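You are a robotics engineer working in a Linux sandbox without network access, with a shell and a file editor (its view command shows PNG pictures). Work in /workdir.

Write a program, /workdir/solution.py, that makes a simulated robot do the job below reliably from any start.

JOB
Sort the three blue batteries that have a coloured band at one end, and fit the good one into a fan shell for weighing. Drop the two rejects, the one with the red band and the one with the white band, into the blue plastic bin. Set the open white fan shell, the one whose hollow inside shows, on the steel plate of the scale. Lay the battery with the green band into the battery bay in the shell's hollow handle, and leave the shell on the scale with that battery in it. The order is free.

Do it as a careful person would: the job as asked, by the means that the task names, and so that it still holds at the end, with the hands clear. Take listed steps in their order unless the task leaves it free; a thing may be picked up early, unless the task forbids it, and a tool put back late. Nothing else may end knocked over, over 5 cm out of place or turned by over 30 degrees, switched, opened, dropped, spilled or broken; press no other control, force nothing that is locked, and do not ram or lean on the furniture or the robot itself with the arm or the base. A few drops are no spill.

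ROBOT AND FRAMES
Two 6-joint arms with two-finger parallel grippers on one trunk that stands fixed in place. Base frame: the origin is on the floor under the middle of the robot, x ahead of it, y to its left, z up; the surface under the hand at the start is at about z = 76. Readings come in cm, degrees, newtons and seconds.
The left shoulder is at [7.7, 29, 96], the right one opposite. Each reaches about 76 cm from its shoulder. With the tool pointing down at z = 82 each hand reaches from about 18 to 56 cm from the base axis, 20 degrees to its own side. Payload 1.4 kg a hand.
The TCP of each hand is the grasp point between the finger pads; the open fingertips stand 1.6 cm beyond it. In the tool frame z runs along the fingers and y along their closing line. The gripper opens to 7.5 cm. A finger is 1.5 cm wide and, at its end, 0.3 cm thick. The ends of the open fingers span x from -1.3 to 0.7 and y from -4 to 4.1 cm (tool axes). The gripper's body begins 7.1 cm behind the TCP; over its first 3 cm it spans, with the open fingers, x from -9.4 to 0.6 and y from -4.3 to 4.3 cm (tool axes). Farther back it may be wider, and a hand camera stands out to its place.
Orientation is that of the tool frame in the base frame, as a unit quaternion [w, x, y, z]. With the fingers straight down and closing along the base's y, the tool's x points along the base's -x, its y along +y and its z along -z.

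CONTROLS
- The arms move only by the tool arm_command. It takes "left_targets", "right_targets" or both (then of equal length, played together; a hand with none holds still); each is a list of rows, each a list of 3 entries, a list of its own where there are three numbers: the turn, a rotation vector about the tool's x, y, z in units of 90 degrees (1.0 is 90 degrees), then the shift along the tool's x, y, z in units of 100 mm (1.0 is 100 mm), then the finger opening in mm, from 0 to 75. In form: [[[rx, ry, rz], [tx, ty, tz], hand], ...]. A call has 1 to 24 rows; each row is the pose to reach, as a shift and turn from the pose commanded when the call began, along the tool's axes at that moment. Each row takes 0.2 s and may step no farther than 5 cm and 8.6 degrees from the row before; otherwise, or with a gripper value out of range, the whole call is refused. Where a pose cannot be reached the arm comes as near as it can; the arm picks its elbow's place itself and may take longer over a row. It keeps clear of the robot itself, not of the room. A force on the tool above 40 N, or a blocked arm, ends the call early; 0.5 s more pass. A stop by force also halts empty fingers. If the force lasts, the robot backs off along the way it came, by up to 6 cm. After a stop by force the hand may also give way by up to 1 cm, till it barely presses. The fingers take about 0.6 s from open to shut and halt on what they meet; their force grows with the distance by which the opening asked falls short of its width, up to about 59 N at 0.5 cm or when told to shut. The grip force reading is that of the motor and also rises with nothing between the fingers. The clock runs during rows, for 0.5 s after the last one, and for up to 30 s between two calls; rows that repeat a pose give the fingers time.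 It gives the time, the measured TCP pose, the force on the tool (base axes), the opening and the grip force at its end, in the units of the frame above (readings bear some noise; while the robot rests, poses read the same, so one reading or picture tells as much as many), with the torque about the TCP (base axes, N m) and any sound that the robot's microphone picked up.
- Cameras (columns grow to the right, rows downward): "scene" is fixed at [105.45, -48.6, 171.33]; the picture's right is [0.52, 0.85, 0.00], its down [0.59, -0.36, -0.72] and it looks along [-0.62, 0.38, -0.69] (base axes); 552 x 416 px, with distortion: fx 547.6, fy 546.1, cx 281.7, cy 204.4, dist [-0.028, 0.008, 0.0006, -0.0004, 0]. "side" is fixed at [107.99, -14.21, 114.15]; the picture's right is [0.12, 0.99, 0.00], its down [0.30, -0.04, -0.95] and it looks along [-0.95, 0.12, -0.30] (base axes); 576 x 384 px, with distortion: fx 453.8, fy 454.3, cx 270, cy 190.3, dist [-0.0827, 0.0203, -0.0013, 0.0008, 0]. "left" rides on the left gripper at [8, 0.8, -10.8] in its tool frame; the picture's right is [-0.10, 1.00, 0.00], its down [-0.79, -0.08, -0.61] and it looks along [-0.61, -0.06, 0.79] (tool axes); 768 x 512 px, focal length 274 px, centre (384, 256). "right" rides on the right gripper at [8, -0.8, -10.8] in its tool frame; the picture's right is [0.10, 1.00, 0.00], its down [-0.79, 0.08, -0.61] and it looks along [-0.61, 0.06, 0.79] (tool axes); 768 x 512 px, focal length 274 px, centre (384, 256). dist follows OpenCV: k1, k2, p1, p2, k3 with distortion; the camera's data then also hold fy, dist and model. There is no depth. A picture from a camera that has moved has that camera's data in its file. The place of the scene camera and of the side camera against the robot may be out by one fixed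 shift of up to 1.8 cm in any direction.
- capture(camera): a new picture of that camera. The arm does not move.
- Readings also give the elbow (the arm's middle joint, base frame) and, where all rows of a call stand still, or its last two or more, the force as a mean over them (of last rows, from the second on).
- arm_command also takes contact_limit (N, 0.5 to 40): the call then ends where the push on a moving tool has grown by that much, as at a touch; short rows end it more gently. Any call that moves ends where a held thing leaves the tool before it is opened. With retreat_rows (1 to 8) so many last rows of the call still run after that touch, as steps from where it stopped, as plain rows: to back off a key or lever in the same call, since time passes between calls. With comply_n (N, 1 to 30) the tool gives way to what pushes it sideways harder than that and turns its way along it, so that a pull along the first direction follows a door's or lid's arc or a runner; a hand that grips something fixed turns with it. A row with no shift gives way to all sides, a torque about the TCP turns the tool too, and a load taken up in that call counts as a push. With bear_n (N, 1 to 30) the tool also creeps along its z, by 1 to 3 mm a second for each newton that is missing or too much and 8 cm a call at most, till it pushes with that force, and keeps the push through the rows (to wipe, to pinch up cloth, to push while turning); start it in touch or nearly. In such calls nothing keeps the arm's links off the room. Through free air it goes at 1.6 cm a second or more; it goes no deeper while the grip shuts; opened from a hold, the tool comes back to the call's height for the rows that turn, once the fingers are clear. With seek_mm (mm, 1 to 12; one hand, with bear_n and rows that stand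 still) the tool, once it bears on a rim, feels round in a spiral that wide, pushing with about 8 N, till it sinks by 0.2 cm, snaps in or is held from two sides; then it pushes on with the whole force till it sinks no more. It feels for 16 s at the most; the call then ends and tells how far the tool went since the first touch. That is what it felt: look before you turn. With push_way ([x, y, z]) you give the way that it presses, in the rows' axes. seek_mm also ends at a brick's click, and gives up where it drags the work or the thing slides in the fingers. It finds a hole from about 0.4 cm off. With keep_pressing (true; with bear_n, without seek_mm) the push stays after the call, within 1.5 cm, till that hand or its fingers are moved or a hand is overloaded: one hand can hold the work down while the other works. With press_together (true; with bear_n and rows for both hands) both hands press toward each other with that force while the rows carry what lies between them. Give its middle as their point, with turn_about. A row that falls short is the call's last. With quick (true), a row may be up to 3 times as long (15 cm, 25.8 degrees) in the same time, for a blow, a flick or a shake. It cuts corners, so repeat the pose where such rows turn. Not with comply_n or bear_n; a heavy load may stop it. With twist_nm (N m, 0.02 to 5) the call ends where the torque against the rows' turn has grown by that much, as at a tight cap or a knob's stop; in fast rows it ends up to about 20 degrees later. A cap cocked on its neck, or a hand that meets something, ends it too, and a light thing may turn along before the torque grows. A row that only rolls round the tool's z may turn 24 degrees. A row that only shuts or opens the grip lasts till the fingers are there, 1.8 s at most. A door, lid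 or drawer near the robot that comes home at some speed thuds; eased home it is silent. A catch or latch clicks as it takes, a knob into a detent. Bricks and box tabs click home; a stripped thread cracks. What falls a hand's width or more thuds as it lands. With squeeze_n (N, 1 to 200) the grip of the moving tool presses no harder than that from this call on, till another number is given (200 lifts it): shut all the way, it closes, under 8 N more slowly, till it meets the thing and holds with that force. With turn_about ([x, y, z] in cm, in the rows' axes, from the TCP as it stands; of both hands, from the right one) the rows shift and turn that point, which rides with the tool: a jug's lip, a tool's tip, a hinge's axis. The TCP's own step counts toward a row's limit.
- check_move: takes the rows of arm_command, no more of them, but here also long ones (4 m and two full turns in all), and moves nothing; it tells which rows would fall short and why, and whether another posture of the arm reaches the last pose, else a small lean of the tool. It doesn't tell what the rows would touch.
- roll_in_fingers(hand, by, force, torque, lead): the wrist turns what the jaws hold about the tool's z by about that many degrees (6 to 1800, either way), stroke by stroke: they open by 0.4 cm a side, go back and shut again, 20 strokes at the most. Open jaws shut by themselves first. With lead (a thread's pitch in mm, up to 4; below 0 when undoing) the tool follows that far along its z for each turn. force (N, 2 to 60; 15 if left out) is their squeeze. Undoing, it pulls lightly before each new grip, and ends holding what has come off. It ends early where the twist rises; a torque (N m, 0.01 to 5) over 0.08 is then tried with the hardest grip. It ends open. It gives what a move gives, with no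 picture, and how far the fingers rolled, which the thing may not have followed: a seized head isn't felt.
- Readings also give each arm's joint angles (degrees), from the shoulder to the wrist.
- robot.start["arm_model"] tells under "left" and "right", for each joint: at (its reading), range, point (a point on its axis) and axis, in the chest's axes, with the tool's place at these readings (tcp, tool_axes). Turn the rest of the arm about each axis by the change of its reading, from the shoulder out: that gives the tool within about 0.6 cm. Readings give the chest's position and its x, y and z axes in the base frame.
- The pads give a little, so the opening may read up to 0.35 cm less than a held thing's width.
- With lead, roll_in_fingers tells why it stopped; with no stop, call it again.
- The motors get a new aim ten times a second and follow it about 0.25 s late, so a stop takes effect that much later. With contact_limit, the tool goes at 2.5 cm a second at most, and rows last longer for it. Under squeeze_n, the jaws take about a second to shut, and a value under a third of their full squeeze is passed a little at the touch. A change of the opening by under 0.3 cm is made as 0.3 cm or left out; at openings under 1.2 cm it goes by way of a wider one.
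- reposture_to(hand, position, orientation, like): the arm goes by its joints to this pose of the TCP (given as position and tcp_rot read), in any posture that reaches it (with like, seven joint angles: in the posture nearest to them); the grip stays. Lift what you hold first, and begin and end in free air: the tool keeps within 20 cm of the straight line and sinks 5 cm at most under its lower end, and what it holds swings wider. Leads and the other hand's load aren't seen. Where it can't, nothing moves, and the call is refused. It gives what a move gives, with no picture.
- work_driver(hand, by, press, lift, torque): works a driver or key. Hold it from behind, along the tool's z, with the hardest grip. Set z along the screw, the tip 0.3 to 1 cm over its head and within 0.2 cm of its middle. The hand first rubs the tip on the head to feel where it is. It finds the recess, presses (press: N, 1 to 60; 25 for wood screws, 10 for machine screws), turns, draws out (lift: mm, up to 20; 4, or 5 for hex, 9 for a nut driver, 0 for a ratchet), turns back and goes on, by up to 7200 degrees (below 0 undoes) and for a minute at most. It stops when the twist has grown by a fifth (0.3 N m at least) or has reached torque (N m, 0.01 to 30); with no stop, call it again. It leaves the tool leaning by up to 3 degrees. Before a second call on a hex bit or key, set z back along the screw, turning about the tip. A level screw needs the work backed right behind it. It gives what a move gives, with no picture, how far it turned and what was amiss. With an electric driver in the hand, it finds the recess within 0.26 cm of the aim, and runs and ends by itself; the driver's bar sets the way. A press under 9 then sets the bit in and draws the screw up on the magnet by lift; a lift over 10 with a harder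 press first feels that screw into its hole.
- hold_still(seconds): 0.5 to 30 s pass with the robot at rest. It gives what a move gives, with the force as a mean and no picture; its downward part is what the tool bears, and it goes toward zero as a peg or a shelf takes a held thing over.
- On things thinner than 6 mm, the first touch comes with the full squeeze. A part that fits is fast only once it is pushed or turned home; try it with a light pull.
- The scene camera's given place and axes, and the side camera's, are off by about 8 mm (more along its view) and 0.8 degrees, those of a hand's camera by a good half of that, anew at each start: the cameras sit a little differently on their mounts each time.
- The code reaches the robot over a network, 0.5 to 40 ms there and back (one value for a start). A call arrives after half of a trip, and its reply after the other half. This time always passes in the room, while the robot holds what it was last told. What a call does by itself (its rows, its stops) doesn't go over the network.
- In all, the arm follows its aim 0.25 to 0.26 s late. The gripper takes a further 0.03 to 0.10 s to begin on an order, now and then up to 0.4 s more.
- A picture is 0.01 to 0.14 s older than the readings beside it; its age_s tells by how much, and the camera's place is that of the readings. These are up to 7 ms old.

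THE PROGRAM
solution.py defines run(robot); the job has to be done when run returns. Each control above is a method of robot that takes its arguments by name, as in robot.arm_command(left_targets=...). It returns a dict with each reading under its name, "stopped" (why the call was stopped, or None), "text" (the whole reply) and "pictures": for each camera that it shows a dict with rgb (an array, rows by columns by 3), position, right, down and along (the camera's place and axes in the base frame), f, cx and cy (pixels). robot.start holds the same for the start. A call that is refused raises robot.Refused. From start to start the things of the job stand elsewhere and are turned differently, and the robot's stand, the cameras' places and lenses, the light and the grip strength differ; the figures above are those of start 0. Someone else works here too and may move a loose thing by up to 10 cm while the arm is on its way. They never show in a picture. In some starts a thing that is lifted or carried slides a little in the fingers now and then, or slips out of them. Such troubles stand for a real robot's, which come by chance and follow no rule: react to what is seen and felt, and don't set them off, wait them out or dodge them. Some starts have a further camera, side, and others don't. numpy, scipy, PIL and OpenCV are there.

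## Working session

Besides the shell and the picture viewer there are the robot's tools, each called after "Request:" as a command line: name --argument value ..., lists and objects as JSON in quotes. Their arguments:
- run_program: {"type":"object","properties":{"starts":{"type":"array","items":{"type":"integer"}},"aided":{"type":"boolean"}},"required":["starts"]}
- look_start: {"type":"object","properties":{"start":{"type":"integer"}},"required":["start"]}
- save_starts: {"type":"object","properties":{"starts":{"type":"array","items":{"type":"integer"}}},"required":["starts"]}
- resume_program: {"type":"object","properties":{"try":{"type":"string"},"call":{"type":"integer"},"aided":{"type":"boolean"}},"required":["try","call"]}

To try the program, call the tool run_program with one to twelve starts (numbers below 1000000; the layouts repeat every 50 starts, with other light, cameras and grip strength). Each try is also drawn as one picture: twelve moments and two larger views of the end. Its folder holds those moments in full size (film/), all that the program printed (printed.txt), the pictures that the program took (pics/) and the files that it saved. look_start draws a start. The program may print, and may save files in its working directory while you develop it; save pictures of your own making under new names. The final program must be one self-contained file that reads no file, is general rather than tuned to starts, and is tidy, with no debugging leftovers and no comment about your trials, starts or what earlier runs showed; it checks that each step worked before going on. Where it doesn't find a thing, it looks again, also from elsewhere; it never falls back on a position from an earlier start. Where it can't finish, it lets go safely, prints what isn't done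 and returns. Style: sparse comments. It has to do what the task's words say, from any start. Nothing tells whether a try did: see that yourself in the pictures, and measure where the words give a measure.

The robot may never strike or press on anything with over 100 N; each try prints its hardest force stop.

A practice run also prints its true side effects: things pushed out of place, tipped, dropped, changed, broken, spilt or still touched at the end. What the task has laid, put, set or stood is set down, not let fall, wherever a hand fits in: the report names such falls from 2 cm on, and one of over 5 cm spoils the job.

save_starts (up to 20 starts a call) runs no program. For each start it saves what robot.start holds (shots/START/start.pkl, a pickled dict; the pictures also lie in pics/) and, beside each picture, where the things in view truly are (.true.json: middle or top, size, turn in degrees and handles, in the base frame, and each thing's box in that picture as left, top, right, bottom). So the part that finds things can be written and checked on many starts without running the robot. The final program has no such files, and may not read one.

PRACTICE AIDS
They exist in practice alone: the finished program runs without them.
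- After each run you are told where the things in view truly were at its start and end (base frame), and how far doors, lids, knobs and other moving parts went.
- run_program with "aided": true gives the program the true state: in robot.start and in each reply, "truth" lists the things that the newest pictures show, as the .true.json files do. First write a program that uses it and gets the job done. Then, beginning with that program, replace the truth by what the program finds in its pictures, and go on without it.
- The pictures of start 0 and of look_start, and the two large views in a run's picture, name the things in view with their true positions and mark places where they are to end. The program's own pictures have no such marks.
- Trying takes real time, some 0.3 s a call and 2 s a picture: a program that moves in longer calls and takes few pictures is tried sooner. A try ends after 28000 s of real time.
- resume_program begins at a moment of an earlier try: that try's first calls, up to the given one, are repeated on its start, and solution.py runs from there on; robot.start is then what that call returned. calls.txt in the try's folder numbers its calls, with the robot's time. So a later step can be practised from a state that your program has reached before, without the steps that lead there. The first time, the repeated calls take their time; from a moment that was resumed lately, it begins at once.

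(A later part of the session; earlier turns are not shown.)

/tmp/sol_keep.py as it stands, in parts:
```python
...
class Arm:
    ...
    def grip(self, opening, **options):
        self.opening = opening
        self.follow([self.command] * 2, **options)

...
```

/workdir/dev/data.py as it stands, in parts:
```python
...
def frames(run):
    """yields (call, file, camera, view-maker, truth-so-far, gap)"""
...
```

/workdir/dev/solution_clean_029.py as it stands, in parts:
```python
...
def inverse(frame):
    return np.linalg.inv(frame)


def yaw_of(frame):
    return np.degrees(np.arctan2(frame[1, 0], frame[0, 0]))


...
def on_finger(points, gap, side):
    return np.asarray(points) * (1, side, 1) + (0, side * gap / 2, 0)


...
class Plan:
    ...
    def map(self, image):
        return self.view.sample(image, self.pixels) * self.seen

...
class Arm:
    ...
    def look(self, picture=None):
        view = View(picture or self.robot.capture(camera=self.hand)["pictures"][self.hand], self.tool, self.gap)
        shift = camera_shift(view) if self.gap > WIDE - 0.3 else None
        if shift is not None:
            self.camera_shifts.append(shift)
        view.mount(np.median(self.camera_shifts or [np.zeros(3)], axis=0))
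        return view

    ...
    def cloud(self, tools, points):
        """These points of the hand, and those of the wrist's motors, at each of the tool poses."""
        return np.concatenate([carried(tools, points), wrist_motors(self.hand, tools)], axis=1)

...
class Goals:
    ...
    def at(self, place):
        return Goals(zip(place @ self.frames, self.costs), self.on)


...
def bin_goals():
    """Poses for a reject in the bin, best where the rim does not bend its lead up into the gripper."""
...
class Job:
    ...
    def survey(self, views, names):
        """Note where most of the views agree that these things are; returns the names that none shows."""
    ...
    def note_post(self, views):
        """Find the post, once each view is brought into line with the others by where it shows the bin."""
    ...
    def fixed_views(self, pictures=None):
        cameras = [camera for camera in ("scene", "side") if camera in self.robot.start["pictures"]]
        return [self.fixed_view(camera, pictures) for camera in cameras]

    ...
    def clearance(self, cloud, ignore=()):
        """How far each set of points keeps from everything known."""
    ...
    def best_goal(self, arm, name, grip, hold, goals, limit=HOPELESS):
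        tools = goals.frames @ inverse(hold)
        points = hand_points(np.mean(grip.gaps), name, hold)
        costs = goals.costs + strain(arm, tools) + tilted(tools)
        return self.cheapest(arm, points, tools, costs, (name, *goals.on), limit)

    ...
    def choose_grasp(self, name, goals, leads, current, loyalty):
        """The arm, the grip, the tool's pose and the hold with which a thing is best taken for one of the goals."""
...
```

View /tmp/m41.png

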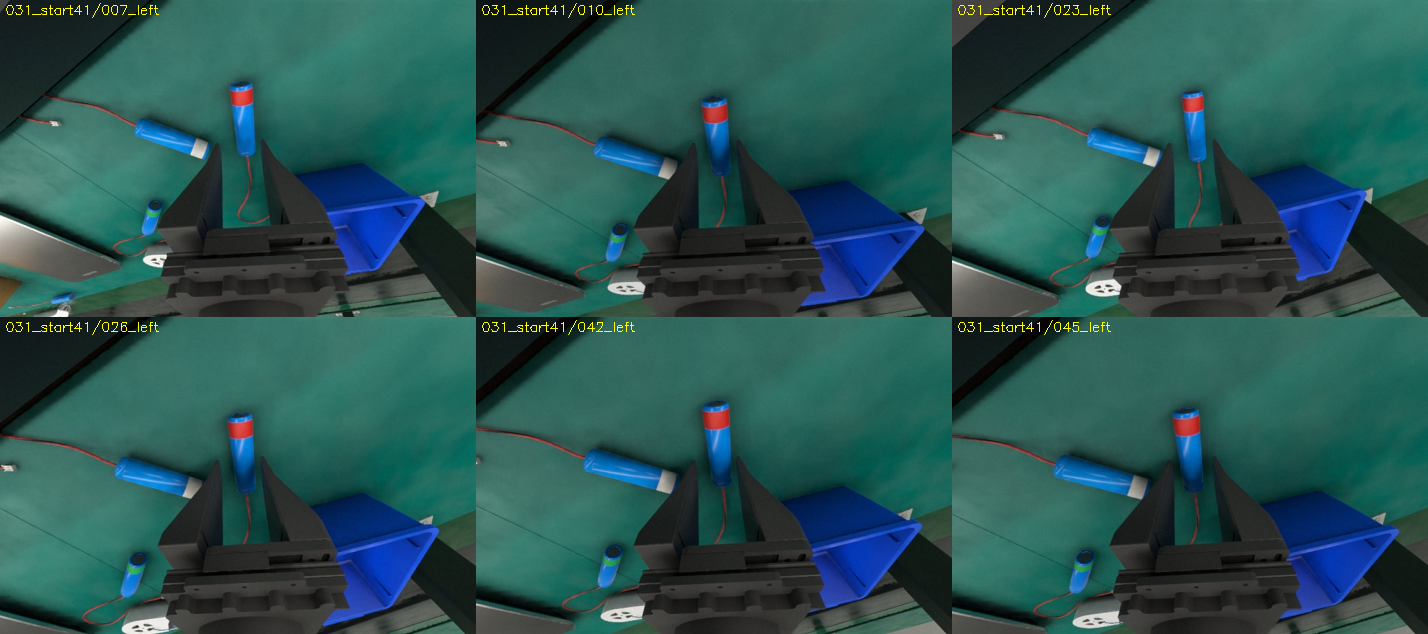

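View /tmp/m48.png

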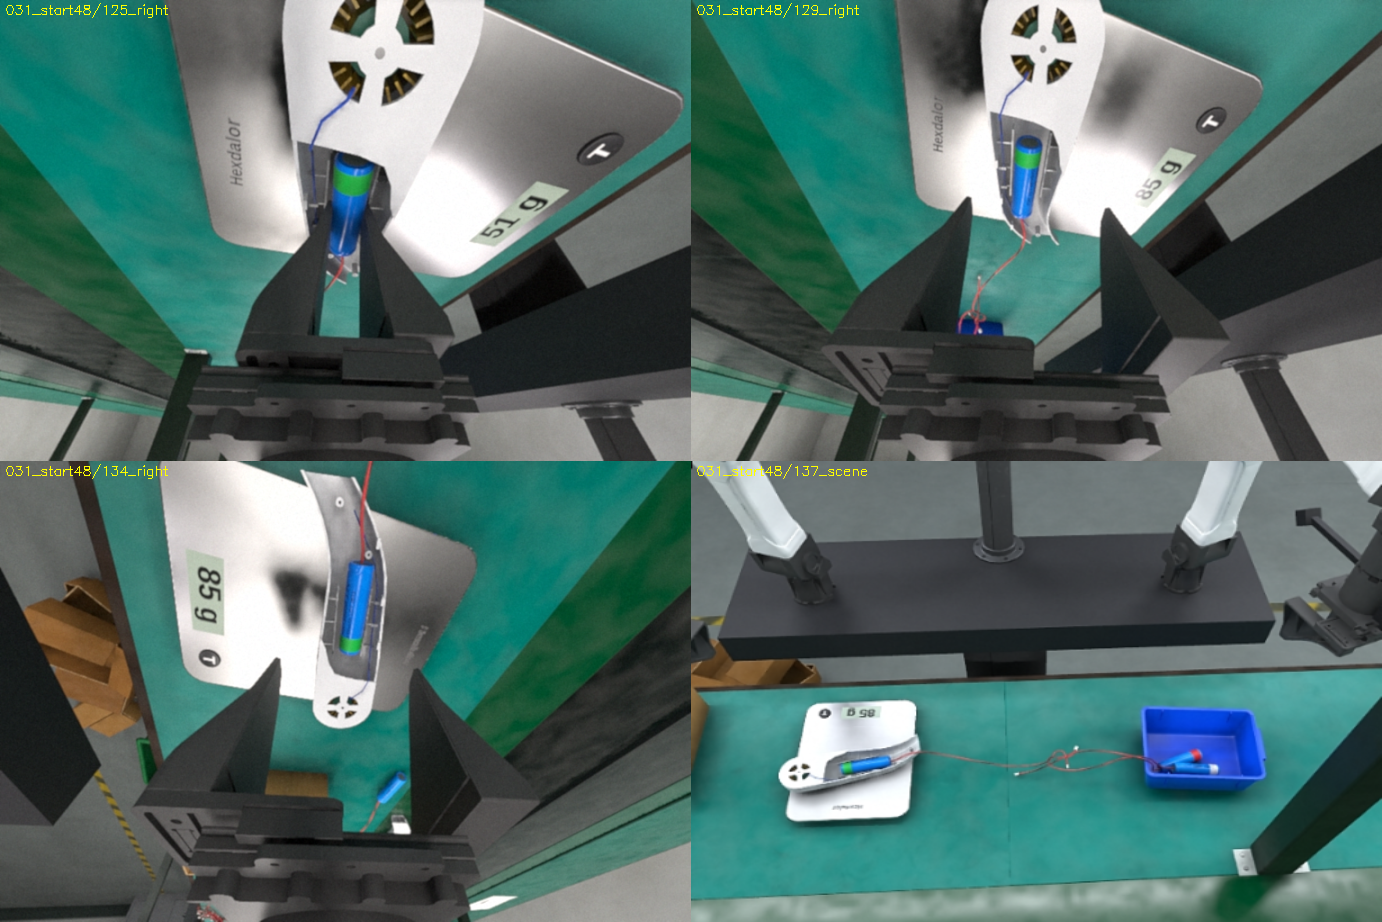

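```bash
cd /workdir; cat dev/build.sh; cat dev/trace.py; cat dev/tr.py; dev/build.sh dev; wc -l solution.py
```

```text
#!/bin/bash
# build.sh [dev [extra.py]]: concatenates the parts; "dev" appends the tracer (and an experiment)
cd /workdir
{ cat dev/p1_see.py; grep -v BUILD-SKIP dev/p2_arm.py; grep -v BUILD-SKIP dev/p3_job.py; [ "$1" = dev ] && cat dev/trace.py; [ -n "$2" ] && cat $2; } > solution.py
python3 -c "import ast;ast.parse(open('/workdir/solution.py').read())" && wc -l solution.py


# ---- DEV TRACER ----
import pickle as _pk, time as _tm, traceback as _tb
_T={'n':0,'f':None,'truth':{},'log':[],'t':0,'ev':[]}
def _w(*a): _T['f'].write('[%d %.0fs] '%(_T['n'],_T['t'])+' '.join(str(x) for x in a)+'\n'); _T['f'].flush()
def _p(F): return '(%.2f %.2f %.2f y%.1f)'%(*F[:3,3],yaw_of(F))
def _r(v,d=2): return np.round(np.asarray(v,float),d).tolist()
class _Rob:
    def __init__(s,r): s.r=r; s.start=r.start; s.Refused=r.Refused; s._keep('start',{},r.start)
    def _keep(s,name,kw,o):
        for t in o.get('truth',[]): _T['truth'][t['name']]=t
        _T['t']=o.get('t',_T['t'])
        q={k:v for k,v in o.items() if k!='pictures'}; q['pictures']={c:{k:v for k,v in p.items() if k!='rgb'} for c,p in o.get('pictures',{}).items()}
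        _T['log'].append((name,kw,q))
    def __getattr__(s,name):
        def f(**kw):
            o=getattr(s.r,name)(**kw); _T['n']+=1; s._keep(name,kw,o)
            if o.get('stopped'): _w('STOP',o['stopped'])
            for l in o['text'].split('\n'):
                if 'out of reach' in l or 'sound' in l: _w('NOTE',l)
            return o
        return f
_TN={'red':'red-ringed battery','white':'white-ringed battery','green':'green-ringed battery','shell':'fan shell','bin':'parts bin','scale':'bench scale'}
def _tr(n):
    t=_T['truth'].get(_TN.get(n)); return '' if not t else 'TRUE %s y%s t%s'%(t['centre'],t['yaw'],t['tilt'])
def _wrap(cls,name,post=None,pre=None):
    g=getattr(cls,name)
    def f(s,*a,**k):
        if pre: pre(s,*a,**k)
        try: r=g(s,*a,**k)
        except Setback as e:
            if not getattr(e,'said',0): e.said=1; _w('SETBACK in',name,':',e)
            raise
        if post: post(r,s,*a,**k)
        return r
    setattr(cls,name,f)
def _sight(r,s,arm,name,*a,**k):
    _T['last']=r
    _w('  sight',name,_p(r.pose),'sh %.2f su %.2f'%(r.shown,r.support),'tilt',_r(r.tilt,1),'tool-in',_r(apply(inverse(r.pose),arm.tool[:3,3])),_tr(name))
    _T['ev'].append((_T['n'],arm.hand,kind_of(name),r.as_seen,np.median(arm.camera_shifts or [np.zeros(3)],axis=0),arm.tool,arm.gap))
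_wrap(Job,'sight',_sight)
def _hold(r,s,arm,view,measure=True):
    if not measure: return
    _w('  hold',arm.load,_r(arm.hold[:3,3]),'x-axis',_r(arm.hold[:3,0]),'z',_r(arm.hold[:3,2]),'gap',arm.gap,'fit',_r(_T.get('ff',0)),_tr(arm.load))
    _T['ev'].append((_T['n'],arm.hand,kind_of(arm.load),view.tool@arm.hold,np.median(arm.camera_shifts or [np.zeros(3)],axis=0),arm.tool,arm.gap))
_wrap(Job,'check_hold',_hold)
_ff=fit_free
def fit_free(*a):
    r=_ff(*a); _T['ff']=r[1:]; _T['fr']=r[0]; return r
def _ang(T):
    z=T[:3,2]; x=T[:3,0]; y=T[:3,1]; return 'lean %.0f side %.0f'%(np.degrees(np.arcsin(-x[2])),np.degrees(np.arcsin(y[2])))
_wrap(Job,'choose_grasp',lambda r,s,name,*a,**k:_w('grasp',name,r[0].hand,r[1].opening,_p(r[2]),_ang(r[2]),'at',_p(s.things[name])))
_wrap(Job,'travel',lambda r,s,arm,t,*a,**k:_w(' travel',arm.hand,_p(t),_ang(t),'off',_r(arm.tool[:3,3]-t[:3,3],1)))
_wrap(Job,'survey',lambda r,s,v,names,*a,**k:_w('survey',[(n,_p(s.things[n])) for n in names if n not in r],'missing',r))
_wrap(Arm,'move',lambda r,s,t,*a,**k:_w('   move',_p(t),'err',_r(s.tool[:3,3]-t[:3,3]),'trail',_r(s.command[:3,3]-s.tool[:3,3]),'F',_T['log'][-1][2].get(s.hand+'_force')))
_wrap(Arm,'open_to',lambda r,s,o,**k:_w('   grip',o,'gap',s.gap))
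_wrap(Arm,'lower_until_borne',lambda r,s,t,*a,**k:_w('   borne',_r(s.tool[:3,3]-t[:3,3]),'trail',_r(s.command[:3,3]-s.tool[:3,3])))
for _n in ('bring','draw_out','discard','weigh','lay_in','put_aside','overview','recover','inspect'):
    if hasattr(Job,_n): _wrap(Job,_n,pre=lambda s,*a,_n=_n,**k:_w('==',_n,*[x for x in a if isinstance(x,(str,list))]))
_wrap(Job,'note_post',lambda r,s,v:_w('post',_p(s.things['post']),'true',np.add(_T['truth'].get('bench scale',{'centre':[0,0]})['centre'][:2],(19.5,57))))
_wrap(Job,'binned',lambda r,s,v,n:_w('  binned',n,r,_p(s.things[n]) if r else '',_tr(n)))
_cs=Job.seated
def _seat(s,arm,c):
    r=_cs(s,arm,c)
    o=inverse(_T['last'].as_seen@SEAT)@_T['fr']; _w('  seat',r,_r(o[:3,3]),'x',_r(o[:3,0]),'fit',_r(_T['ff']),_tr(c))
    return r
Job.seated=_seat
_run=run
def run(robot):
    _T.update(n=0,f=open('trace.txt','w'),truth={},log=[],ev=[]); t0=_tm.process_time()
    rob=_Rob(robot)
    try: _run(rob)
    except Exception: _w(_tb.format_exc()); print(_tb.format_exc()[-400:])
    _T['truth0']={t['name']:t for t in robot.start.get('truth',[])}
    for n in _TN: _w('END',n,_tr(n))
    _w('cpu',_tm.process_time()-t0); _pk.dump((_T['log'],_T['ev']),open('log.pkl','wb'))
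import sys,re
# tr.py RUN first last [pattern]
for l in open(f'runs/{sys.argv[1]}/trace.txt'):
    m=re.match(r'\[(\d+) ',l)
    if m and int(sys.argv[2])<=int(m[1])<=int(sys.argv[3]) and not re.search(r'travel.*\(29.00',l) and (len(sys.argv)<5 or re.search(sys.argv[4],l)): print(re.sub(r' +',' ',l.rstrip())[:190])
1423 solution.py
1423 solution.py
```

Request:
run_program --starts '[41,48]' --aided true

```text
start 41: the program ran to its end; ended at 211 s after 160 calls; force stops 0; side effects: none; picture: runs/032_start41/film.png
truly, at the start (base frame, cm): red-ringed battery middle [26.0, 25.9, 76.9], turned -23.0 degrees; parts bin middle [43.8, 29.0, 79.3], turned -106.0 degrees; white-ringed battery middle [24.3, 19.0, 76.9], turned -145.0 degrees; fan shell middle [44.9, 6.9, 77.4], turned -119.0 degrees; bench scale pan top [32.8, -17.0, 77.8], turned -90.0 degrees; green-ringed battery middle [33.0, 6.9, 76.9], turned -54.0 degrees; battery bay top [45.7, 7.2, 76.2], turned -119.0 degrees; battery lead middle [37.7, 21.8, 76.2]; battery lead middle [38.5, -2.3, 76.2]; bench scale middle [31.0, -17.0, 76.9], turned -90.0 degrees; fan wheel middle [42.0, 0.5, 77.2], turned to 0.0 degrees (shut 0.0, open 360.0); white-ringed battery plug middle [17.5, 9.9, 76.3], turned 55.0 degrees; bench scale tare button middle [22.4, -22.5, 77.9], slid to -0.0 (shut 0.0, open 0.2); battery lead middle [14.6, 10.6, 76.0]
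truly, at the end (base frame, cm): red-ringed battery middle [42.9, 28.1, 77.3], turned -6.0 degrees; parts bin middle [44.1, 29.5, 79.3], turned -107.0 degrees; white-ringed battery middle [42.7, 31.3, 77.3], turned 175.0 degrees; fan shell middle [32.7, -17.0, 79.1], turned -80.0 degrees; bench scale pan top [32.8, -17.0, 77.8], turned -90.0 degrees; green-ringed battery middle [32.8, -16.2, 78.9], turned 100.0 degrees; battery bay top [33.1, -16.2, 78.0], turned -80.0 degrees; battery lead middle [36.4, 31.9, 85.1]; coiled-lead battery middle [31.1, -44.0, 77.3], turned 0.0 degrees; coiled-lead battery middle [29.6, -46.1, 77.3], turned 180.0 degrees; coiled-lead battery middle [28.7, -48.1, 77.3], turned 0.0 degrees; small carton middle [28.5, -50.5, 79.8], turned -88.0 degrees; coiled-lead battery middle [30.8, -50.2, 77.3], turned 180.0 degrees; coiled-lead battery middle [29.9, -52.2, 77.3], turned 0.0 degrees; coiled-lead battery middle [28.4, -54.3, 77.3], turned 180.0 degrees; fan wheel middle [34.5, -23.8, 79.0], turned to 0.0 degrees (shut 0.0, open 360.0)
truly, parts that move: fan wheel turns from 0 (shut) to 360 (open) degrees: 0 at the start, 0 to 0.2 on the way, 0 at the end; bench scale tare button slides from 0 (shut) to 2 (open) mm: -0 at the start, -0 to -0 on the way, -0 at the end
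setback: the left arm stopped: stopped in row 2 (left hand): the arm was blocked (hand on something outside); the commanded pose is now the measured one
setback: the left arm stopped: stopped in row 2 (left hand): the arm was blocked (hand on something outside); the commanded pose is now the measured one

start 48: the program ran to its end; ended at 228 s after 143 calls; force stops 0; side effects: none; picture: runs/032_start48/film.png
truly, at the start (base frame, cm): red-ringed battery middle [32.9, 16.1, 76.9], turned 16.0 degrees; parts bin middle [38.4, 28.0, 79.3], turned -5.0 degrees; white-ringed battery middle [29.1, -1.7, 76.9], turned 23.0 degrees; fan shell middle [49.5, 1.3, 77.3], turned -59.0 degrees; bench scale pan top [37.8, -22.0, 77.8], turned -90.0 degrees; green-ringed battery middle [39.4, 7.3, 76.9], turned 99.0 degrees; battery bay top [49.6, 2.2, 76.2], turned -59.0 degrees; battery lead middle [37.7, 11.5, 78.4]; battery lead middle [35.3, 7.4, 76.8]; bench scale middle [36.0, -22.0, 76.9], turned -90.0 degrees; bench scale tare button middle [27.4, -27.5, 77.9], slid to -0.0 (shut 0.0, open 0.2); battery lead middle [41.4, 10.0, 76.7]; fan wheel middle [53.5, -4.4, 77.2], turned to -0.0 degrees (shut 0.0, open 360.0)
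truly, at the end (base frame, cm): red-ringed battery middle [38.3, 29.4, 77.3], turned 74.0 degrees; parts bin middle [38.4, 28.0, 79.3], turned -5.0 degrees; white-ringed battery middle [40.5, 24.1, 77.3], turned 84.0 degrees; fan shell middle [38.3, -22.0, 79.1], turned -80.0 degrees; bench scale pan top [37.8, -22.0, 77.8], turned -90.0 degrees; green-ringed battery middle [38.5, -21.3, 78.9], turned 101.0 degrees; battery bay top [38.7, -21.3, 78.0], turned -80.0 degrees; bench scale tare button middle [27.4, -27.5, 77.9], slid to -0.0 (shut 0.0, open 0.2); coiled-lead battery middle [36.1, -49.0, 77.3], turned 0.0 degrees; fan wheel middle [40.0, -28.8, 79.0], turned to -0.2 degrees (shut 0.0, open 360.0); coiled-lead battery middle [34.6, -51.1, 77.3], turned 180.0 degrees; coiled-lead battery middle [33.7, -53.1, 77.3], turned 0.0 degrees; small carton middle [33.5, -55.5, 79.8], turned -88.0 degrees; battery lead middle [39.9, 23.5, 81.2]; coiled-lead battery middle [35.8, -55.2, 77.3], turned 180.0 degrees; battery lead middle [46.7, 30.6, 79.5]
truly, parts that move: bench scale tare button slides from 0 (shut) to 2 (open) mm: -0 at the start, -0 to -0 on the way, -0 at the end; fan wheel turns from 0 (shut) to 360 (open) degrees: -0 at the start, -0.2 to -0 on the way, -0.2 at the end
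setback: the red-banded battery hangs at the very tips of the fingers
setback: the left arm stopped: stopped in row 5 (left hand): the held thing left the tool; the commanded pose is now the measured one
```

```bash
cd /workdir; cp dev/solution_clean_029.py solution.py; python3 dev/tr.py 032_start41 0 44; python3 - <<'E'
import pickle
log,ev=pickle.load(open('runs/032_start41/log.pkl','rb'))
for i,(n,kw,o) in enumerate(log[:40]):
    if n=='arm_command' and 'left_targets' in kw and 5<i<26:
        print(i,o['left_position'],o['left_force'],o['left_wrist_torque'],o['left_joint angles'],len(kw['left_targets']),[round(10*x,2) for x in kw['left_targets'][-1][1]], o['stopped'] and 'STOP')
    if o.get('stopped'): print(o['text'][:700])
E
```

```text
[0 0s] survey [('scale', '(30.76 -17.02 76.00 y0.1)'), ('bin', '(43.22 28.21 76.00 y164.9)'), ('red', '(26.08 25.24 76.90 y-22.8)'), ('white', '(24.24 18.69 76.90 y-147.3)'), ('shell', '(45.
[0 0s] post (51.00 39.00 76.00 y0.0) true [50.5 40. ]
[0 0s] == discard red
[0 0s] grasp red left 3.5 (0.50 0.05 0.90 y180.0) lean -0 side -3 at (26.08 25.24 76.90 y-22.8)
[2 12s] travel left (26.74 25.52 86.79 y157.2) lean -0 side -3 off [0.1, 0.2, 0.2]
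[3 12s] sight red (26.11 25.59 77.00 y-26.3) sh 1.00 su 1.00 tilt [2.1, 4.2] tool-in [0.6, 0.47, 10.0] TRUE [26.0, 25.9, 76.9] y-23.0 t0
[3 12s] grasp red left 3.5 (0.50 0.00 0.90 y180.0) lean -0 side 0 at (26.11 25.59 77.00 y-26.3)
[4 16s] move (26.77 25.26 80.89 y153.7) err [-0.05, -0.11, -0.06] trail [-0.05, -0.11, -0.15] F [0.0, -0.2, 1.8]
[5 16s] sight red (26.22 25.96 77.21 y-26.0) sh 1.00 su 1.00 tilt [3.1, 6.1] tool-in [0.8, -0.5, 3.62] TRUE [26.0, 25.9, 76.9] y-23.0 t0
[7 18s] move (26.69 25.72 78.31 y154.0) err [0.09, -0.21, 0.27] trail [-0.22, 0.35, -0.7] F [-2.1, -1.0, 7.7]
[8 18s] sight red (26.19 26.19 77.23 y-25.6) sh 1.00 su 1.00 tilt [3.1, 6.5] tool-in [0.83, -0.35, 1.35] TRUE [26.0, 25.9, 76.9] y-23.0 t0
[10 21s] STOP stopped in row 2 (left hand): the arm was blocked (hand on something outside); the commanded pose is now the measured one
[10 21s] SETBACK in move : the left arm stopped: stopped in row 2 (left hand): the arm was blocked (hand on something outside); the commanded pose is now the measured one
[10 21s] == recover
[12 23s] grip 4.49 gap 4.5
[13 25s] move (27.65 25.05 86.94 y153.6) err [-0.21, 0.11, -0.48] trail [0.07, -0.07, 0.51] F [0.4, 0.3, -2.4]
[14 26s] grip 7.5 gap 7.5
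[14 26s] == discard red
[14 26s] grasp red left 3.5 (0.50 0.00 0.90 y180.0) lean -0 side 0 at (26.19 26.19 77.23 y-25.6)
[15 32s] travel left (26.64 25.97 87.13 y154.4) lean -0 side 0 off [0.2, -0.0, -0.2]
[16 32s] sight red (26.24 25.77 77.21 y-26.0) sh 1.00 su 1.00 tilt [2.6, 5.4] tool-in [0.46, 0.4, 9.7] TRUE [26.0, 25.9, 76.9] y-23.0 t0
[16 32s] grasp red left 3.5 (0.09 -0.11 1.03 y-179.5) lean -5 side 6 at (26.24 25.77 77.21 y-26.0)
[17 37s] move (26.65 25.11 81.17 y154.5) err [-0.27, 0.09, 0.26] trail [0.08, -0.05, -0.04] F [-2.5, 2.8, 1.2]
[18 37s] sight red (26.23 26.01 77.29 y-25.8) sh 1.00 su 1.00 tilt [2.9, 5.8] tool-in [0.49, -0.67, 4.14] TRUE [26.0, 25.9, 76.9] y-23.0 t0
[20 39s] move (26.29 25.84 78.52 y154.8) err [0.4, -0.24, 0.25] trail [-0.75, 0.48, -0.48] F [-0.9, -2.0, 6.4]
[21 39s] sight red (26.19 26.29 77.25 y-25.2) sh 1.00 su 1.00 tilt [3.2, 6.9] tool-in [0.75, -0.41, 1.52] TRUE [26.0, 25.9, 76.9] y-23.0 t0
[23 41s] STOP stopped in row 2 (left hand): the arm was blocked (hand on something outside); the commanded pose is now the measured one
[23 41s] SETBACK in move : the left arm stopped: stopped in row 2 (left hand): the arm was blocked (hand on something outside); the commanded pose is now the measured one
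[23 41s] == recover
[25 44s] grip 4.49 gap 4.5
[26 46s] move (27.78 24.16 86.78 y154.4) err [-0.35, 0.32, -0.33] trail [0.14, -0.23, 0.5] F [0.8, 1.2, -1.9]
[27 47s] grip 7.5 gap 7.5
[27 47s] == discard red
[27 47s] grasp red left 3.5 (0.50 0.00 0.90 y180.0) lean -0 side 0 at (26.19 26.29 77.25 y-25.2)
[28 52s] travel left (26.64 26.07 87.15 y154.8) lean -0 side 0 off [0.2, 0.0, -0.1]
[29 52s] sight red (26.21 25.74 77.23 y-26.0) sh 1.00 su 1.00 tilt [2.6, 5.4] tool-in [0.43, 0.63, 9.81] TRUE [26.0, 25.9, 76.9] y-23.0 t0
[29 52s] grasp red left 3.5 (1.20 -0.11 1.00 y180.0) lean -0 side 6 at (26.21 25.74 77.23 y-26.0)
[30 58s] move (27.38 24.70 81.20 y154.0) err [-0.17, 0.11, 0.13] trail [-0.06, -0.15, -0.02] F [-2.9, 2.1, 1.2]
[31 58s] sight red (26.30 26.05 77.22 y-25.9) sh 1.00 su 1.00 tilt [3.2, 6.5] tool-in [1.36, -0.72, 4.11] TRUE [26.0, 25.9, 76.9] y-23.0 t0
[33 60s] move (27.35 25.40 78.42 y154.1) err [0.1, -0.12, -0.04] trail [-0.39, 0.38, -0.06] F [0.6, -1.6, 3.3]
[34 60s] sight red (26.20 26.34 77.16 y-25.5) sh 1.00 su 1.00 tilt [3.5, 7.4] tool-in [1.58, -0.42, 1.22] TRUE [26.0, 25.9, 76.9] y-23.0 t0
[36 62s] move (27.24 25.72 78.16 y154.5) err [0.21, -0.29, 0.36] trail [-0.8, 0.99, -0.68] F [-4.9, -4.9, 9.6]
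[37 62s] sight red (26.20 26.34 77.19 y-25.2) sh 1.00 su 1.00 tilt [3.5, 7.4] tool-in [1.52, -0.29, 1.33] TRUE [26.0, 25.9, 76.9] y-23.0 t0
[39 64s] move (27.24 25.73 78.19 y154.8) err [0.28, -0.22, 0.31] trail [-1.28, 1.22, -1.31] F [-7.3, -7.0, 16.6]
[40 64s] sight red (26.22 26.35 77.17 y-25.2) sh 1.00 su 1.00 tilt [3.3, 7.1] tool-in [1.54, -0.21, 1.33] TRUE [26.0, 25.9, 76.9] y-23.0 t0
[42 66s] move (27.26 25.75 78.17 y154.8) err [0.35, -0.14, 0.29] trail [-1.35, 1.14, -1.49] F [-5.7, -6.8, 17.9]
[43 66s] sight red (26.22 26.34 77.18 y-25.1) sh 1.00 su 1.00 tilt [3.4, 7.3] tool-in [1.57, -0.08, 1.28] TRUE [26.0, 25.9, 76.9] y-23.0 t0
[44 68s] grip 0 gap 1.77
6 [26.77, 25.48, 78.59] [-1.6, -0.5, 5.3] [0.01, -0.57, -0.05] [15.4, 20.8, 0.0, 130.9, 34.8, 91.1, -11.0] 3 [np.float64(0.07), np.float64(0.52), np.float64(2.53)] None
7 [26.78, 25.51, 78.58] [-2.1, -1.0, 7.7] [0.04, -0.84, -0.22] [15.4, 20.8, 0.0, 130.9, 34.8, 91.3, -10.9] 2 [np.float64(0.14), np.float64(0.18), np.float64(0.3)] None
9 [26.82, 25.54, 78.56] [-5.5, -5.4, 12.4] [0.3, -1.26, -0.39] [15.4, 20.8, 0.0, 131.0, 34.7, 91.4, -10.8] 2 [np.float64(0.27), np.float64(0.35), np.float64(0.49)] None
10 [26.61, 25.47, 78.68] [-0.4, -0.6, 1.3] [-0.06, 0.1, 0.0] [15.3, 20.7, 0.0, 130.9, 35.4, 90.7, -11.0] 2 [np.float64(0.29), np.float64(0.31), np.float64(0.48)] STOP
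t: 20.6
left_position: [26.61, 25.47, 78.68]
left_tcp_rot: [-0.061, 0.228, 0.972, 0.009]
left_force: [-0.4, -0.6, 1.3]
left_wrist_torque: [-0.06, 0.1, 0.0]
left_finger_gap: 3.49
left_finger_force: 0.1
left_joint angles: [15.3, 20.7, 0.0, 130.9, 35.4, 90.7, -11.0]
left_elbow: [16.9, 27.0, 120.71]
right_position: [28.96, -40.01, 99.99]
right_tcp_rot: [-0.005, 0.175, 0.985, 0.0]
right_force: [0.4, 0.3, -0.2]
right_wrist_torque: [-0.03, 0.0, 0.02]
right_finger_gap: 7.5
right_finger_force: 0.0
right_joint angles: [-22.9, 5.4, 0.0, 94.5, 80.6, 90.1, -2.8]
right_elbow: [10.1, -31.7, 122.3]
left joints allow a turn about the tool's z of: [110.0, -140.0]
chest position: [-0.0, -0.01, 96.0]
chest axes
12 [26.75, 25.43, 78.65] [0.4, -1.0, 0.9] [-0.03, 0.08, -0.01] [15.3, 20.7, 0.0, 130.9, 35.0, 90.9, -11.0] 3 [np.float64(-0.0), np.float64(0.0), np.float64(0.0)] None
13 [27.44, 25.16, 86.46] [0.4, 0.3, -2.4] [-0.02, -0.03, -0.03] [15.5, 11.1, 0.0, 121.4, 54.5, 90.9, -10.8] 6 [np.float64(0.04), np.float64(-0.03), np.float64(-8.35)] None
14 [27.39, 25.17, 86.5] [0.3, 0.7, -1.0] [-0.04, -0.03, 0.01] [15.5, 11.1, 0.0, 121.3, 54.8, 90.8, -10.8] 3 [np.float64(0.0), np.float64(0.0), np.float64(0.0)] None
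15 [26.83, 25.93, 86.91] [2.8, -1.4, 0.0] [0.03, 0.01, 0.09] [13.9, 1.8, 0.0, 128.8, 48.9, 90.6, -11.4] 5 [np.float64(1.19), np.float64(0.4), np.float64(-0.02)] None
17 [26.38, 25.2, 81.43] [-2.5, 2.8, 1.2] [-0.05, 0.04, -0.04] [19.6, 19.1, 0.0, 126.5, 44.9, 96.4, -6.1] 4 [np.float64(-0.2), np.float64(-0.82), np.float64(5.74)] None
19 [26.71, 25.55, 78.71] [-2.5, -1.4, 5.0] [0.0, -0.48, -0.1] [19.1, 23.3, 0.0, 128.5, 37.8, 97.2, -6.1] 3 [np.float64(-0.21), np.float64(0.27), np.float64(2.96)] None
20 [26.69, 25.6, 78.77] [-0.9, -2.0, 6.4] [0.01, -0.67, -0.19] [19.2, 23.4, 0.0, 128.3, 38.1, 97.5, -6.1] 2 [np.float64(0.46), np.float64(0.05), np.float64(0.29)] None
22 [26.66, 25.65, 78.89] [-5.2, -4.9, 13.8] [0.05, -1.5, -0.42] [19.1, 23.9, 0.0, 127.5, 39.3, 97.6, -6.1] 2 [np.float64(0.53), np.float64(0.23), np.float64(0.65)] None
23 [26.43, 25.7, 79.19] [1.0, -0.6, 0.3] [0.02, 0.04, 0.0] [19.0, 24.2, 0.0, 126.8, 41.1, 97.2, -6.4] 2 [np.float64(0.27), np.float64(0.28), np.float64(0.73)] STOP
t: 41.3
left_position: [26.43, 25.7, 79.19]
left_tcp_rot: [-0.097, 0.225, 0.967, 0.074]
left_force: [1.0, -0.6, 0.3]
left_wrist_torque: [0.02, 0.04, 0.0]
left_finger_gap: 3.49
left_finger_force: 0.1
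left_joint angles: [19.0, 24.2, 0.0, 126.8, 41.1, 97.2, -6.4]
left_elbow: [18.1, 25.79, 120.09]
right_position: [28.96, -40.01, 99.99]
right_tcp_rot: [-0.004, 0.175, 0.985, 0.0]
right_force: [-0.1, 0.5, -0.7]
right_wrist_torque: [0.01, -0.03, 0.0]
right_finger_gap: 7.5
right_finger_force: 0.2
right_joint angles: [-23.0, 5.3, 0.0, 94.6, 80.5, 90.1, -2.8]
right_elbow: [10.1, -31.7, 122.3]
left joints allow a turn about the tool's z of: [110.0, -130.0]
chest position: [-0.0, -0.01, 96.0]
chest axes:
25 [26.64, 25.61, 79.02] [1.3, -0.4, -0.1] [0.0, 0.07, 0.03] [19.0, 24.2, 0.0, 126.8, 40.4, 97.2, -6.4] 3 [np.float64(0.0), np.float64(0.0), np.float64(0.0)] None
```

```bash
cd /workdir; python3 dev/tr.py 032_start48 0 50
```

```text
[0 0s] survey [('scale', '(36.15 -21.99 76.00 y-0.2)'), ('bin', '(39.31 26.87 76.00 y84.9)'), ('red', '(33.33 15.49 76.90 y13.9)'), ('white', '(29.96 -1.68 76.90 y22.6)'), ('shell', '(49.68 
[0 0s] post (55.00 35.00 76.00 y0.0) true [55.5 35. ]
[0 0s] == discard red
[0 0s] grasp red left 3.5 (-0.30 -0.12 1.10 y178.4) lean 15 side 6 at (33.33 15.49 76.90 y13.9)
[2 12s] travel left (31.02 13.86 86.65 y-167.7) lean 15 side 6 off [0.1, -0.2, 0.4]
[3 12s] sight red (33.06 16.04 77.41 y14.9) sh 1.00 su 1.00 tilt [1.0, 0.3] tool-in [-2.48, -1.78, 9.6] TRUE [32.9, 16.1, 76.9] y16.0 t0
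[3 12s] grasp red left 3.5 (-2.30 -0.12 1.10 y178.4) lean 15 side 6 at (33.06 16.04 77.41 y14.9)
[4 18s] move (30.22 14.80 81.39 y-167.0) err [-0.09, -0.1, -0.01] trail [-0.02, 0.28, -0.35] F [-0.2, -0.8, 3.3]
[5 18s] sight red (32.50 15.90 77.82 y15.0) sh 1.00 su 0.96 tilt [-0.2, 1.6] tool-in [-2.6, -0.55, 3.56] TRUE [32.9, 16.1, 76.9] y16.0 t0
[7 20s] move (30.27 15.16 79.12 y-166.7) err [-0.04, 0.06, -0.17] trail [-0.08, 0.07, -0.05] F [2.0, -1.7, 0.3]
[8 20s] sight red (32.35 15.78 77.72 y14.8) sh 1.00 su 0.96 tilt [-0.4, 1.5] tool-in [-2.19, 0.0, 1.23] TRUE [32.9, 16.1, 76.9] y16.0 t0
[9 22s] grip 0 gap 1.62
[11 24s] move (30.28 15.19 82.44 y-166.9) err [-0.12, 0.06, -0.1] trail [0.34, -0.23, 0.57] F [-0.2, 0.3, -3.4]
[12 24s] hold red [-0.43, 0.19, 2.07] x-axis [-0.8, -0.0, 0.6] z [-0.6, -0.0, -0.8] gap 1.51 fit [0.43, 1.0] TRUE [32.3, 16.4, 78.9] y18.0 t25
[12 24s] SETBACK in discard : the red-banded battery hangs at the very tips of the fingers
[12 24s] == recover
[13 26s] == put_aside
[14 28s] STOP stopped in row 5 (left hand): the held thing left the tool; the commanded pose is now the measured one
[14 28s] SETBACK in travel : the left arm stopped: stopped in row 5 (left hand): the held thing left the tool; the commanded pose is now the measured one
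[14 28s] == recover
[16 31s] grip 1.0 gap 1.01
[17 33s] grip 7.5 gap 7.5
[17 33s] == discard red
[17 33s] == overview
[22 37s] survey [('red', '(33.66 14.01 76.90 y33.6)')] missing []
[22 37s] grasp red left 3.5 (0.00 -0.05 0.90 y-0.0) lean 0 side -3 at (33.66 14.01 76.90 y33.6)
[24 56s] travel left (33.95 13.58 86.79 y33.6) lean 0 side -3 off [-0.0, 0.1, 0.0]
[25 56s] sight red (34.11 14.00 77.24 y31.4) sh 1.00 su 1.00 tilt [0.5, -0.8] tool-in [-0.31, -0.17, 9.59] TRUE [33.7, 14.4, 76.9] y34.0 t26
[25 56s] grasp red left 3.5 (0.00 -0.05 0.90 y-0.0) lean 0 side -3 at (34.11 14.00 77.24 y31.4)
[26 68s] move (34.18 13.79 81.14 y31.4) err [0.01, -0.23, 0.16] trail [-0.0, 0.12, -0.2] F [3.4, -2.0, 0.7]
[27 68s] sight red (33.93 13.74 77.30 y31.3) sh 1.00 su 0.98 tilt [1.6, -2.7] tool-in [0.13, -0.28, 4.0] TRUE [33.7, 14.4, 76.9] y34.0 t26
[29 70s] move (33.95 13.68 78.40 y31.3) err [0.19, -0.18, -0.03] trail [-0.41, 0.6, -0.53] F [-0.9, 1.0, 2.8]
[30 70s] sight red (34.03 13.75 77.27 y31.3) sh 1.00 su 0.98 tilt [2.2, -3.6] tool-in [-0.04, -0.27, 1.1] TRUE [33.7, 14.3, 76.9] y34.0 t22
[32 72s] move (34.06 13.71 78.18 y31.3) err [0.12, -0.14, 0.03] trail [-0.7, 0.86, -0.64] F [0.4, 0.3, 4.6]
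[33 72s] sight red (34.04 13.72 77.27 y31.5) sh 1.00 su 0.98 tilt [2.3, -3.7] tool-in [0.04, -0.2, 0.94] TRUE [33.8, 14.3, 76.9] y34.0 t19
[34 78s] grip 0 gap 2.02
[36 80s] move (34.28 13.46 81.62 y31.3) err [-0.03, 0.11, 0.03] trail [0.42, -0.21, 0.55] F [0.8, -1.5, -4.9]
[37 80s] hold red [0.06, 0.04, 0.75] x-axis [1.0, 0.01, -0.03] z [-0.03, -0.0, -1.0] gap 2.02 fit [0.72, 0.97] TRUE [33.9, 14.2, 80.4] y33.0 t18
[37 80s] == bring bin
[38 83s] travel left (39.44 28.83 87.16 y85.4) lean 2 side -0 off [-0.2, -0.1, -0.1]
[39 83s] sight bin (38.78 27.79 76.62 y82.9) sh 0.83 su 0.88 tilt [2.1, 0.1] tool-in [0.99, -0.34, 10.41] TRUE [38.4, 28.0, 79.3] y-5.0 t0
[40 84s] move (38.98 29.74 86.16 y83.4) err [0.1, -0.11, 0.22] trail [0.11, 0.21, -0.1] F [1.2, -0.1, 0.9]
[47 91s] borne [0.37, -0.12, 0.1] trail [-0.16, 0.22, -0.4]
[48 92s] grip 3.2 gap 3.19
[49 94s] move (39.33 30.08 90.72 y84.0) err [-0.46, -0.03, -0.92] trail [0.31, 0.2, 0.55] F [0.0, -0.1, -2.7]
[50 95s] grip 7.5 gap 7.5
```

Request:
save_starts --starts '[40,41,42,43,44,45,46,47,48,49]'

```text
shots/40: start.pkl, pics/000_scene.true.json, pics/000_right.true.json, pics/000_left.true.json, pics/000_side.true.json
shots/41: start.pkl, pics/000_scene.true.json, pics/000_right.true.json, pics/000_left.true.json, pics/000_side.true.json
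shots/42: start.pkl, pics/000_scene.true.json, pics/000_right.true.json, pics/000_left.true.json, pics/000_side.true.json
shots/43: start.pkl, pics/000_scene.true.json, pics/000_right.true.json, pics/000_left.true.json, pics/000_side.true.json
shots/44: start.pkl, pics/000_scene.true.json, pics/000_right.true.json, pics/000_left.true.json, pics/000_side.true.json
shots/45: start.pkl, pics/000_scene.true.json, pics/000_right.true.json, pics/000_left.true.json, pics/000_side.true.json
shots/46: start.pkl, pics/000_scene.true.json, pics/000_right.true.json, pics/000_left.true.json, pics/000_side.true.json
shots/47: start.pkl, pics/000_scene.true.json, pics/000_right.true.json, pics/000_left.true.json, pics/000_side.true.json
shots/48: start.pkl, pics/000_scene.true.json, pics/000_right.true.json, pics/000_left.true.json, pics/000_side.true.json
shots/49: start.pkl, pics/000_scene.true.json, pics/000_right.true.json, pics/000_left.true.json, pics/000_side.true.json
```

```bash
cd /workdir
cat > dev/t_ridge.py <<'E'
import sys,pickle,numpy as np,importlib.util,time
sp=importlib.util.spec_from_file_location('s','/workdir/dev/solution_clean_029.py'); S=importlib.util.module_from_spec(sp); sp.loader.exec_module(S)
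old=S.hand_points
def new(gap,load=None,hold=None):
    ridge=np.linspace((-4.5,1.3,-1.5),(-9.6,2.6,-5.4),5)
    return np.vstack([old(gap,load,hold),S.on_finger(ridge,gap,-1),S.on_finger(ridge,gap,1)])
class R: pass
def ang(T): return 'l%.0f s%.0f'%(np.degrees(np.arcsin(-T[2,0])),np.degrees(np.arcsin(T[2,1])))
for n in map(int,sys.argv[1:]):
    r=R(); r.start=pickle.load(open(f'/workdir/shots/{n}/start.pkl','rb'))
    j=S.Job(r); P=r.start['pictures']
    v=j.fixed_views(P)+[a.look(P[a.hand]) for a in j.arms]
    j.survey(v,['scale','bin',*S.STEPS]); j.note_post(v)
    for c in ('red','white'):
        if c not in j.things or 'bin' not in j.things: continue
        out=[]
        for hp in (old,new):
            S.hand_points=hp
            g=S.bin_goals().at(j.things['bin'])
            try: arm,grip,take,hold=j.choose_grasp(c,g,[],None,1.5)
            except S.Setback: out.append('unreachable'); continue
            cost,b=j.best_goal(arm,c,grip,hold,g)
            T=(j.things[c]@take)[None]; G=(g.frames[b]@S.inverse(hold))[None]
            r1=j.clearance(arm.cloud(T,new(grip.opening)),(c,))[0]; r2=j.clearance(arm.cloud(G,new(1.75)),(c,))[0]
            out.append('%s x%.1f %s y%.0f | goal %d c%.1f | room %.1f %.1f'%(arm.hand[0],take[0,3],ang(take),abs(S.yaw_of(take)),b,cost,r1,r2))
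        print(n,c,'SAME' if out[0].split('| goal')[0]==out[1].split('| goal')[0] else 'DIFF',out[0],' => ',out[1],flush=True)
        del j.things[c]
E
(python3 dev/t_ridge.py 41 48 40 42 43 44 45 46 47 49 > /tmp/r1.txt 2>&1 &) ; python3 dev/t_ridge.py 0 5 13 15 17 25 29 30 33 36 > /tmp/r2.txt 2>&1; sleep 25; cat /tmp/r1.txt /tmp/r2.txt
```

```text
41 red DIFF l x0.5 l-0 s-3 y180 | goal 438 c4.8 | room -0.6 0.7  =>  l x0.5 l-0 s0 y180 | goal 438 c4.8 | room -0.4 0.7
41 white DIFF l x0.2 l-15 s3 y1 | goal 2304 c7.7 | room 1.1 0.4  =>  l x-0.2 l-10 s6 y1 | goal 2304 c7.7 | room 1.0 0.7
48 red DIFF l x-0.3 l15 s6 y178 | goal 1008 c5.7 | room -0.3 0.4  =>  l x-2.3 l15 s6 y178 | goal 867 c5.5 | room 0.3 1.3
48 white SAME l x0.1 l-5 s0 y180 | goal 1137 c1.9 | room 4.7 1.2  =>  l x0.1 l-5 s0 y180 | goal 1137 c1.9 | room 4.7 1.2
40 red SAME l x0.7 l-10 s0 y180 | goal 1583 c2.6 | room 2.3 1.2  =>  l x0.7 l-10 s0 y180 | goal 1583 c2.6 | room 2.3 1.2
40 white DIFF l x1.5 l15 s-3 y1 | goal 1149 c1.7 | room 2.2 -0.2  =>  l x0.9 l20 s-6 y2 | goal 2157 c3.6 | room 3.2 0.6
42 red SAME l x0.9 l20 s0 y0 | goal 1461 c3.7 | room 1.3 0.2  =>  l x0.9 l20 s0 y0 | goal 2325 c4.2 | room 1.3 0.5
42 white DIFF l x0.3 l-15 s0 y180 | goal 1907 c3.4 | room 1.1 0.2  =>  l x0.2 l-10 s3 y179 | goal 1907 c4.5 | room 1.8 0.6
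43 red DIFF l x0.8 l-15 s0 y180 | goal 1595 c1.8 | room 3.0 1.3  =>  l x0.3 l-15 s0 y180 | goal 1595 c1.9 | room 3.3 1.4
43 white DIFF l x0.8 l-15 s-3 y179 | goal 1595 c1.8 | room 5.5 1.3  =>  l x0.3 l-15 s0 y180 | goal 1595 c1.9 | room 5.7 1.4
44 red DIFF l x0.4 l5 s0 y180 | goal 1038 c3.0 | room 0.9 1.2  =>  l x-0.1 l5 s0 y180 | goal 1026 c3.4 | room 1.4 1.4
44 white SAME l x2.0 l29 s-15 y8 | goal 885 c0.5 | room 1.9 1.6  =>  l x2.0 l29 s-15 y8 | goal 885 c0.7 | room 1.9 1.6
45 red DIFF l x-1.2 l-0 s3 y0 | goal 1731 c4.6 | room 1.3 0.6  =>  l x-1.1 l5 s3 y0 | goal 1731 c5.2 | room 1.1 1.2
45 white SAME l x-0.1 l5 s0 y180 | goal 1134 c3.3 | room 1.9 1.1  =>  l x-0.1 l5 s0 y180 | goal 1146 c3.5 | room 1.9 1.4
46 red SAME l x0.6 l-5 s0 y180 | goal 1137 c1.6 | room 3.6 1.4  =>  l x0.6 l-5 s0 y180 | goal 1137 c1.6 | room 3.6 1.4
46 white DIFF l x0.9 l20 s0 y0 | goal 885 c1.1 | room 4.6 0.2  =>  l x1.6 l20 s-3 y1 | goal 1749 c1.7 | room 5.0 1.3
47 red DIFF l x0.8 l-15 s-3 y179 | goal 1871 c4.4 | room 6.5 0.5  =>  l x1.4 l-10 s-3 y179 | goal 1043 c5.2 | room 6.6 0.4
47 white SAME l x1.5 l-15 s0 y180 | goal 1871 c4.1 | room 5.2 0.6  =>  l x1.5 l-15 s0 y180 | goal 1871 c4.3 | room 5.2 0.6
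49 red DIFF l x1.6 l20 s0 y0 | goal 155 c6.4 | room 2.1 -0.7  =>  l x1.1 l30 s0 y0 | goal 1462 c6.8 | room 2.1 0.2
49 white SAME l x0.6 l-5 s-3 y180 | goal 167 c9.8 | room 1.8 -0.0  =>  l x0.6 l-5 s-3 y180 | goal 167 c9.8 | room 1.8 -0.0
0 red SAME l x-1.3 l5 s-6 y179 | goal 1422 c4.6 | room 1.3 0.5  =>  l x-1.3 l5 s-6 y179 | goal 1134 c4.8 | room 1.3 0.7
0 white SAME l x0.1 l-5 s3 y180 | goal 1053 c3.1 | room 3.4 0.8  =>  l x0.1 l-5 s3 y180 | goal 1053 c3.1 | room 3.4 0.8
5 red SAME l x-0.1 l5 s0 y180 | goal 1038 c4.3 | room 2.3 0.8  =>  l x-0.1 l5 s0 y180 | goal 1038 c4.3 | room 2.3 0.8
5 white DIFF l x1.7 l25 s0 y0 | goal 1665 c2.0 | room 5.9 0.3  =>  l x2.5 l25 s0 y0 | goal 1233 c2.5 | room 6.5 1.0
13 red SAME l x0.6 l-5 s3 y180 | goal 1041 c1.6 | room 2.2 1.4  =>  l x0.6 l-5 s3 y180 | goal 1041 c1.6 | room 2.2 1.4
13 white SAME l x0.6 l-5 s0 y180 | goal 1041 c1.6 | room 2.4 1.4  =>  l x0.6 l-5 s0 y180 | goal 1041 c1.6 | room 2.4 1.4
15 red DIFF l x0.0 l-0 s6 y180 | goal 152 c7.0 | room 0.1 0.4  =>  l x-1.6 l20 s0 y180 | goal 1141 c9.2 | room 3.1 0.6
15 white SAME l x-1.5 l-15 s-6 y2 | goal 1874 c8.7 | room 2.7 0.4  =>  l x-1.5 l-15 s-6 y2 | goal 1874 c9.7 | room 2.7 0.4
17 red SAME l x0.4 l5 s-6 y179 | goal 990 c3.0 | room 1.2 1.2  =>  l x0.4 l5 s-6 y179 | goal 1014 c3.2 | room 1.2 1.5
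17 white SAME l x0.7 l-10 s0 y180 | goal 1017 c0.8 | room 3.2 2.1  =>  l x0.7 l-10 s0 y180 | goal 1017 c0.8 | room 3.2 2.1
25 red DIFF l x0.1 l-5 s0 y180 | goal 1425 c3.0 | room 1.1 0.4  =>  l x0.1 l-5 s-3 y180 | goal 897 c3.4 | room 1.3 0.7
25 white DIFF l x-2.3 l-15 s-6 y2 | goal 1836 c7.9 | room 1.5 -0.1  =>  l x-1.5 l-20 s-3 y1 | goal 1848 c12.8 | room 1.8 0.0
29 red SAME l x0.1 l-5 s0 y180 | goal 1137 c2.4 | room 2.2 1.1  =>  l x0.1 l-5 s0 y180 | goal 1137 c2.4 | room 2.2 1.1
29 white DIFF l x0.2 l-15 s-3 y1 | goal 1140 c6.0 | room 2.8 0.2  =>  l x-0.3 l-15 s-3 y1 | goal 2004 c6.6 | room 3.9 0.9
30 red SAME l x-0.1 l5 s-3 y180 | goal 870 c3.9 | room 1.2 1.1  =>  l x-0.1 l5 s-3 y180 | goal 870 c3.9 | room 1.2 1.1
30 white DIFF l x1.5 l15 s-3 y1 | goal 1437 c2.3 | room 3.1 -0.2  =>  l x0.8 l15 s-3 y1 | goal 1890 c3.5 | room 4.0 1.2
33 red DIFF l x-1.3 l5 s3 y180 | goal 1434 c4.6 | room 0.2 0.6  =>  l x-2.1 l5 s6 y179 | goal 882 c4.5 | room 0.9 0.9
33 white SAME l x0.5 l0 s-3 y0 | goal 1395 c6.9 | room 1.8 -0.3  =>  l x0.5 l0 s-3 y0 | goal 2448 c8.1 | room 1.8 0.6
36 red DIFF l x1.7 l25 s0 y0 | goal 1042 c2.0 | room 2.5 -0.1  =>  l x1.1 l30 s0 y0 | goal 2206 c2.4 | room 2.7 1.1
36 white DIFF l x-0.1 l-5 s-6 y1 | goal 1056 c6.9 | room 1.9 0.3  =>  l x0.3 l-10 s-3 y1 | goal 2582 c7.3 | room 2.1 0.9
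```

```bash
cd /workdir; md5sum solution.py dev/solution_clean_029.py
```

```text
86843b9bbd8dbb0000d641a55b8d694f  solution.py
86843b9bbd8dbb0000d641a55b8d694f  dev/solution_clean_029.py
```

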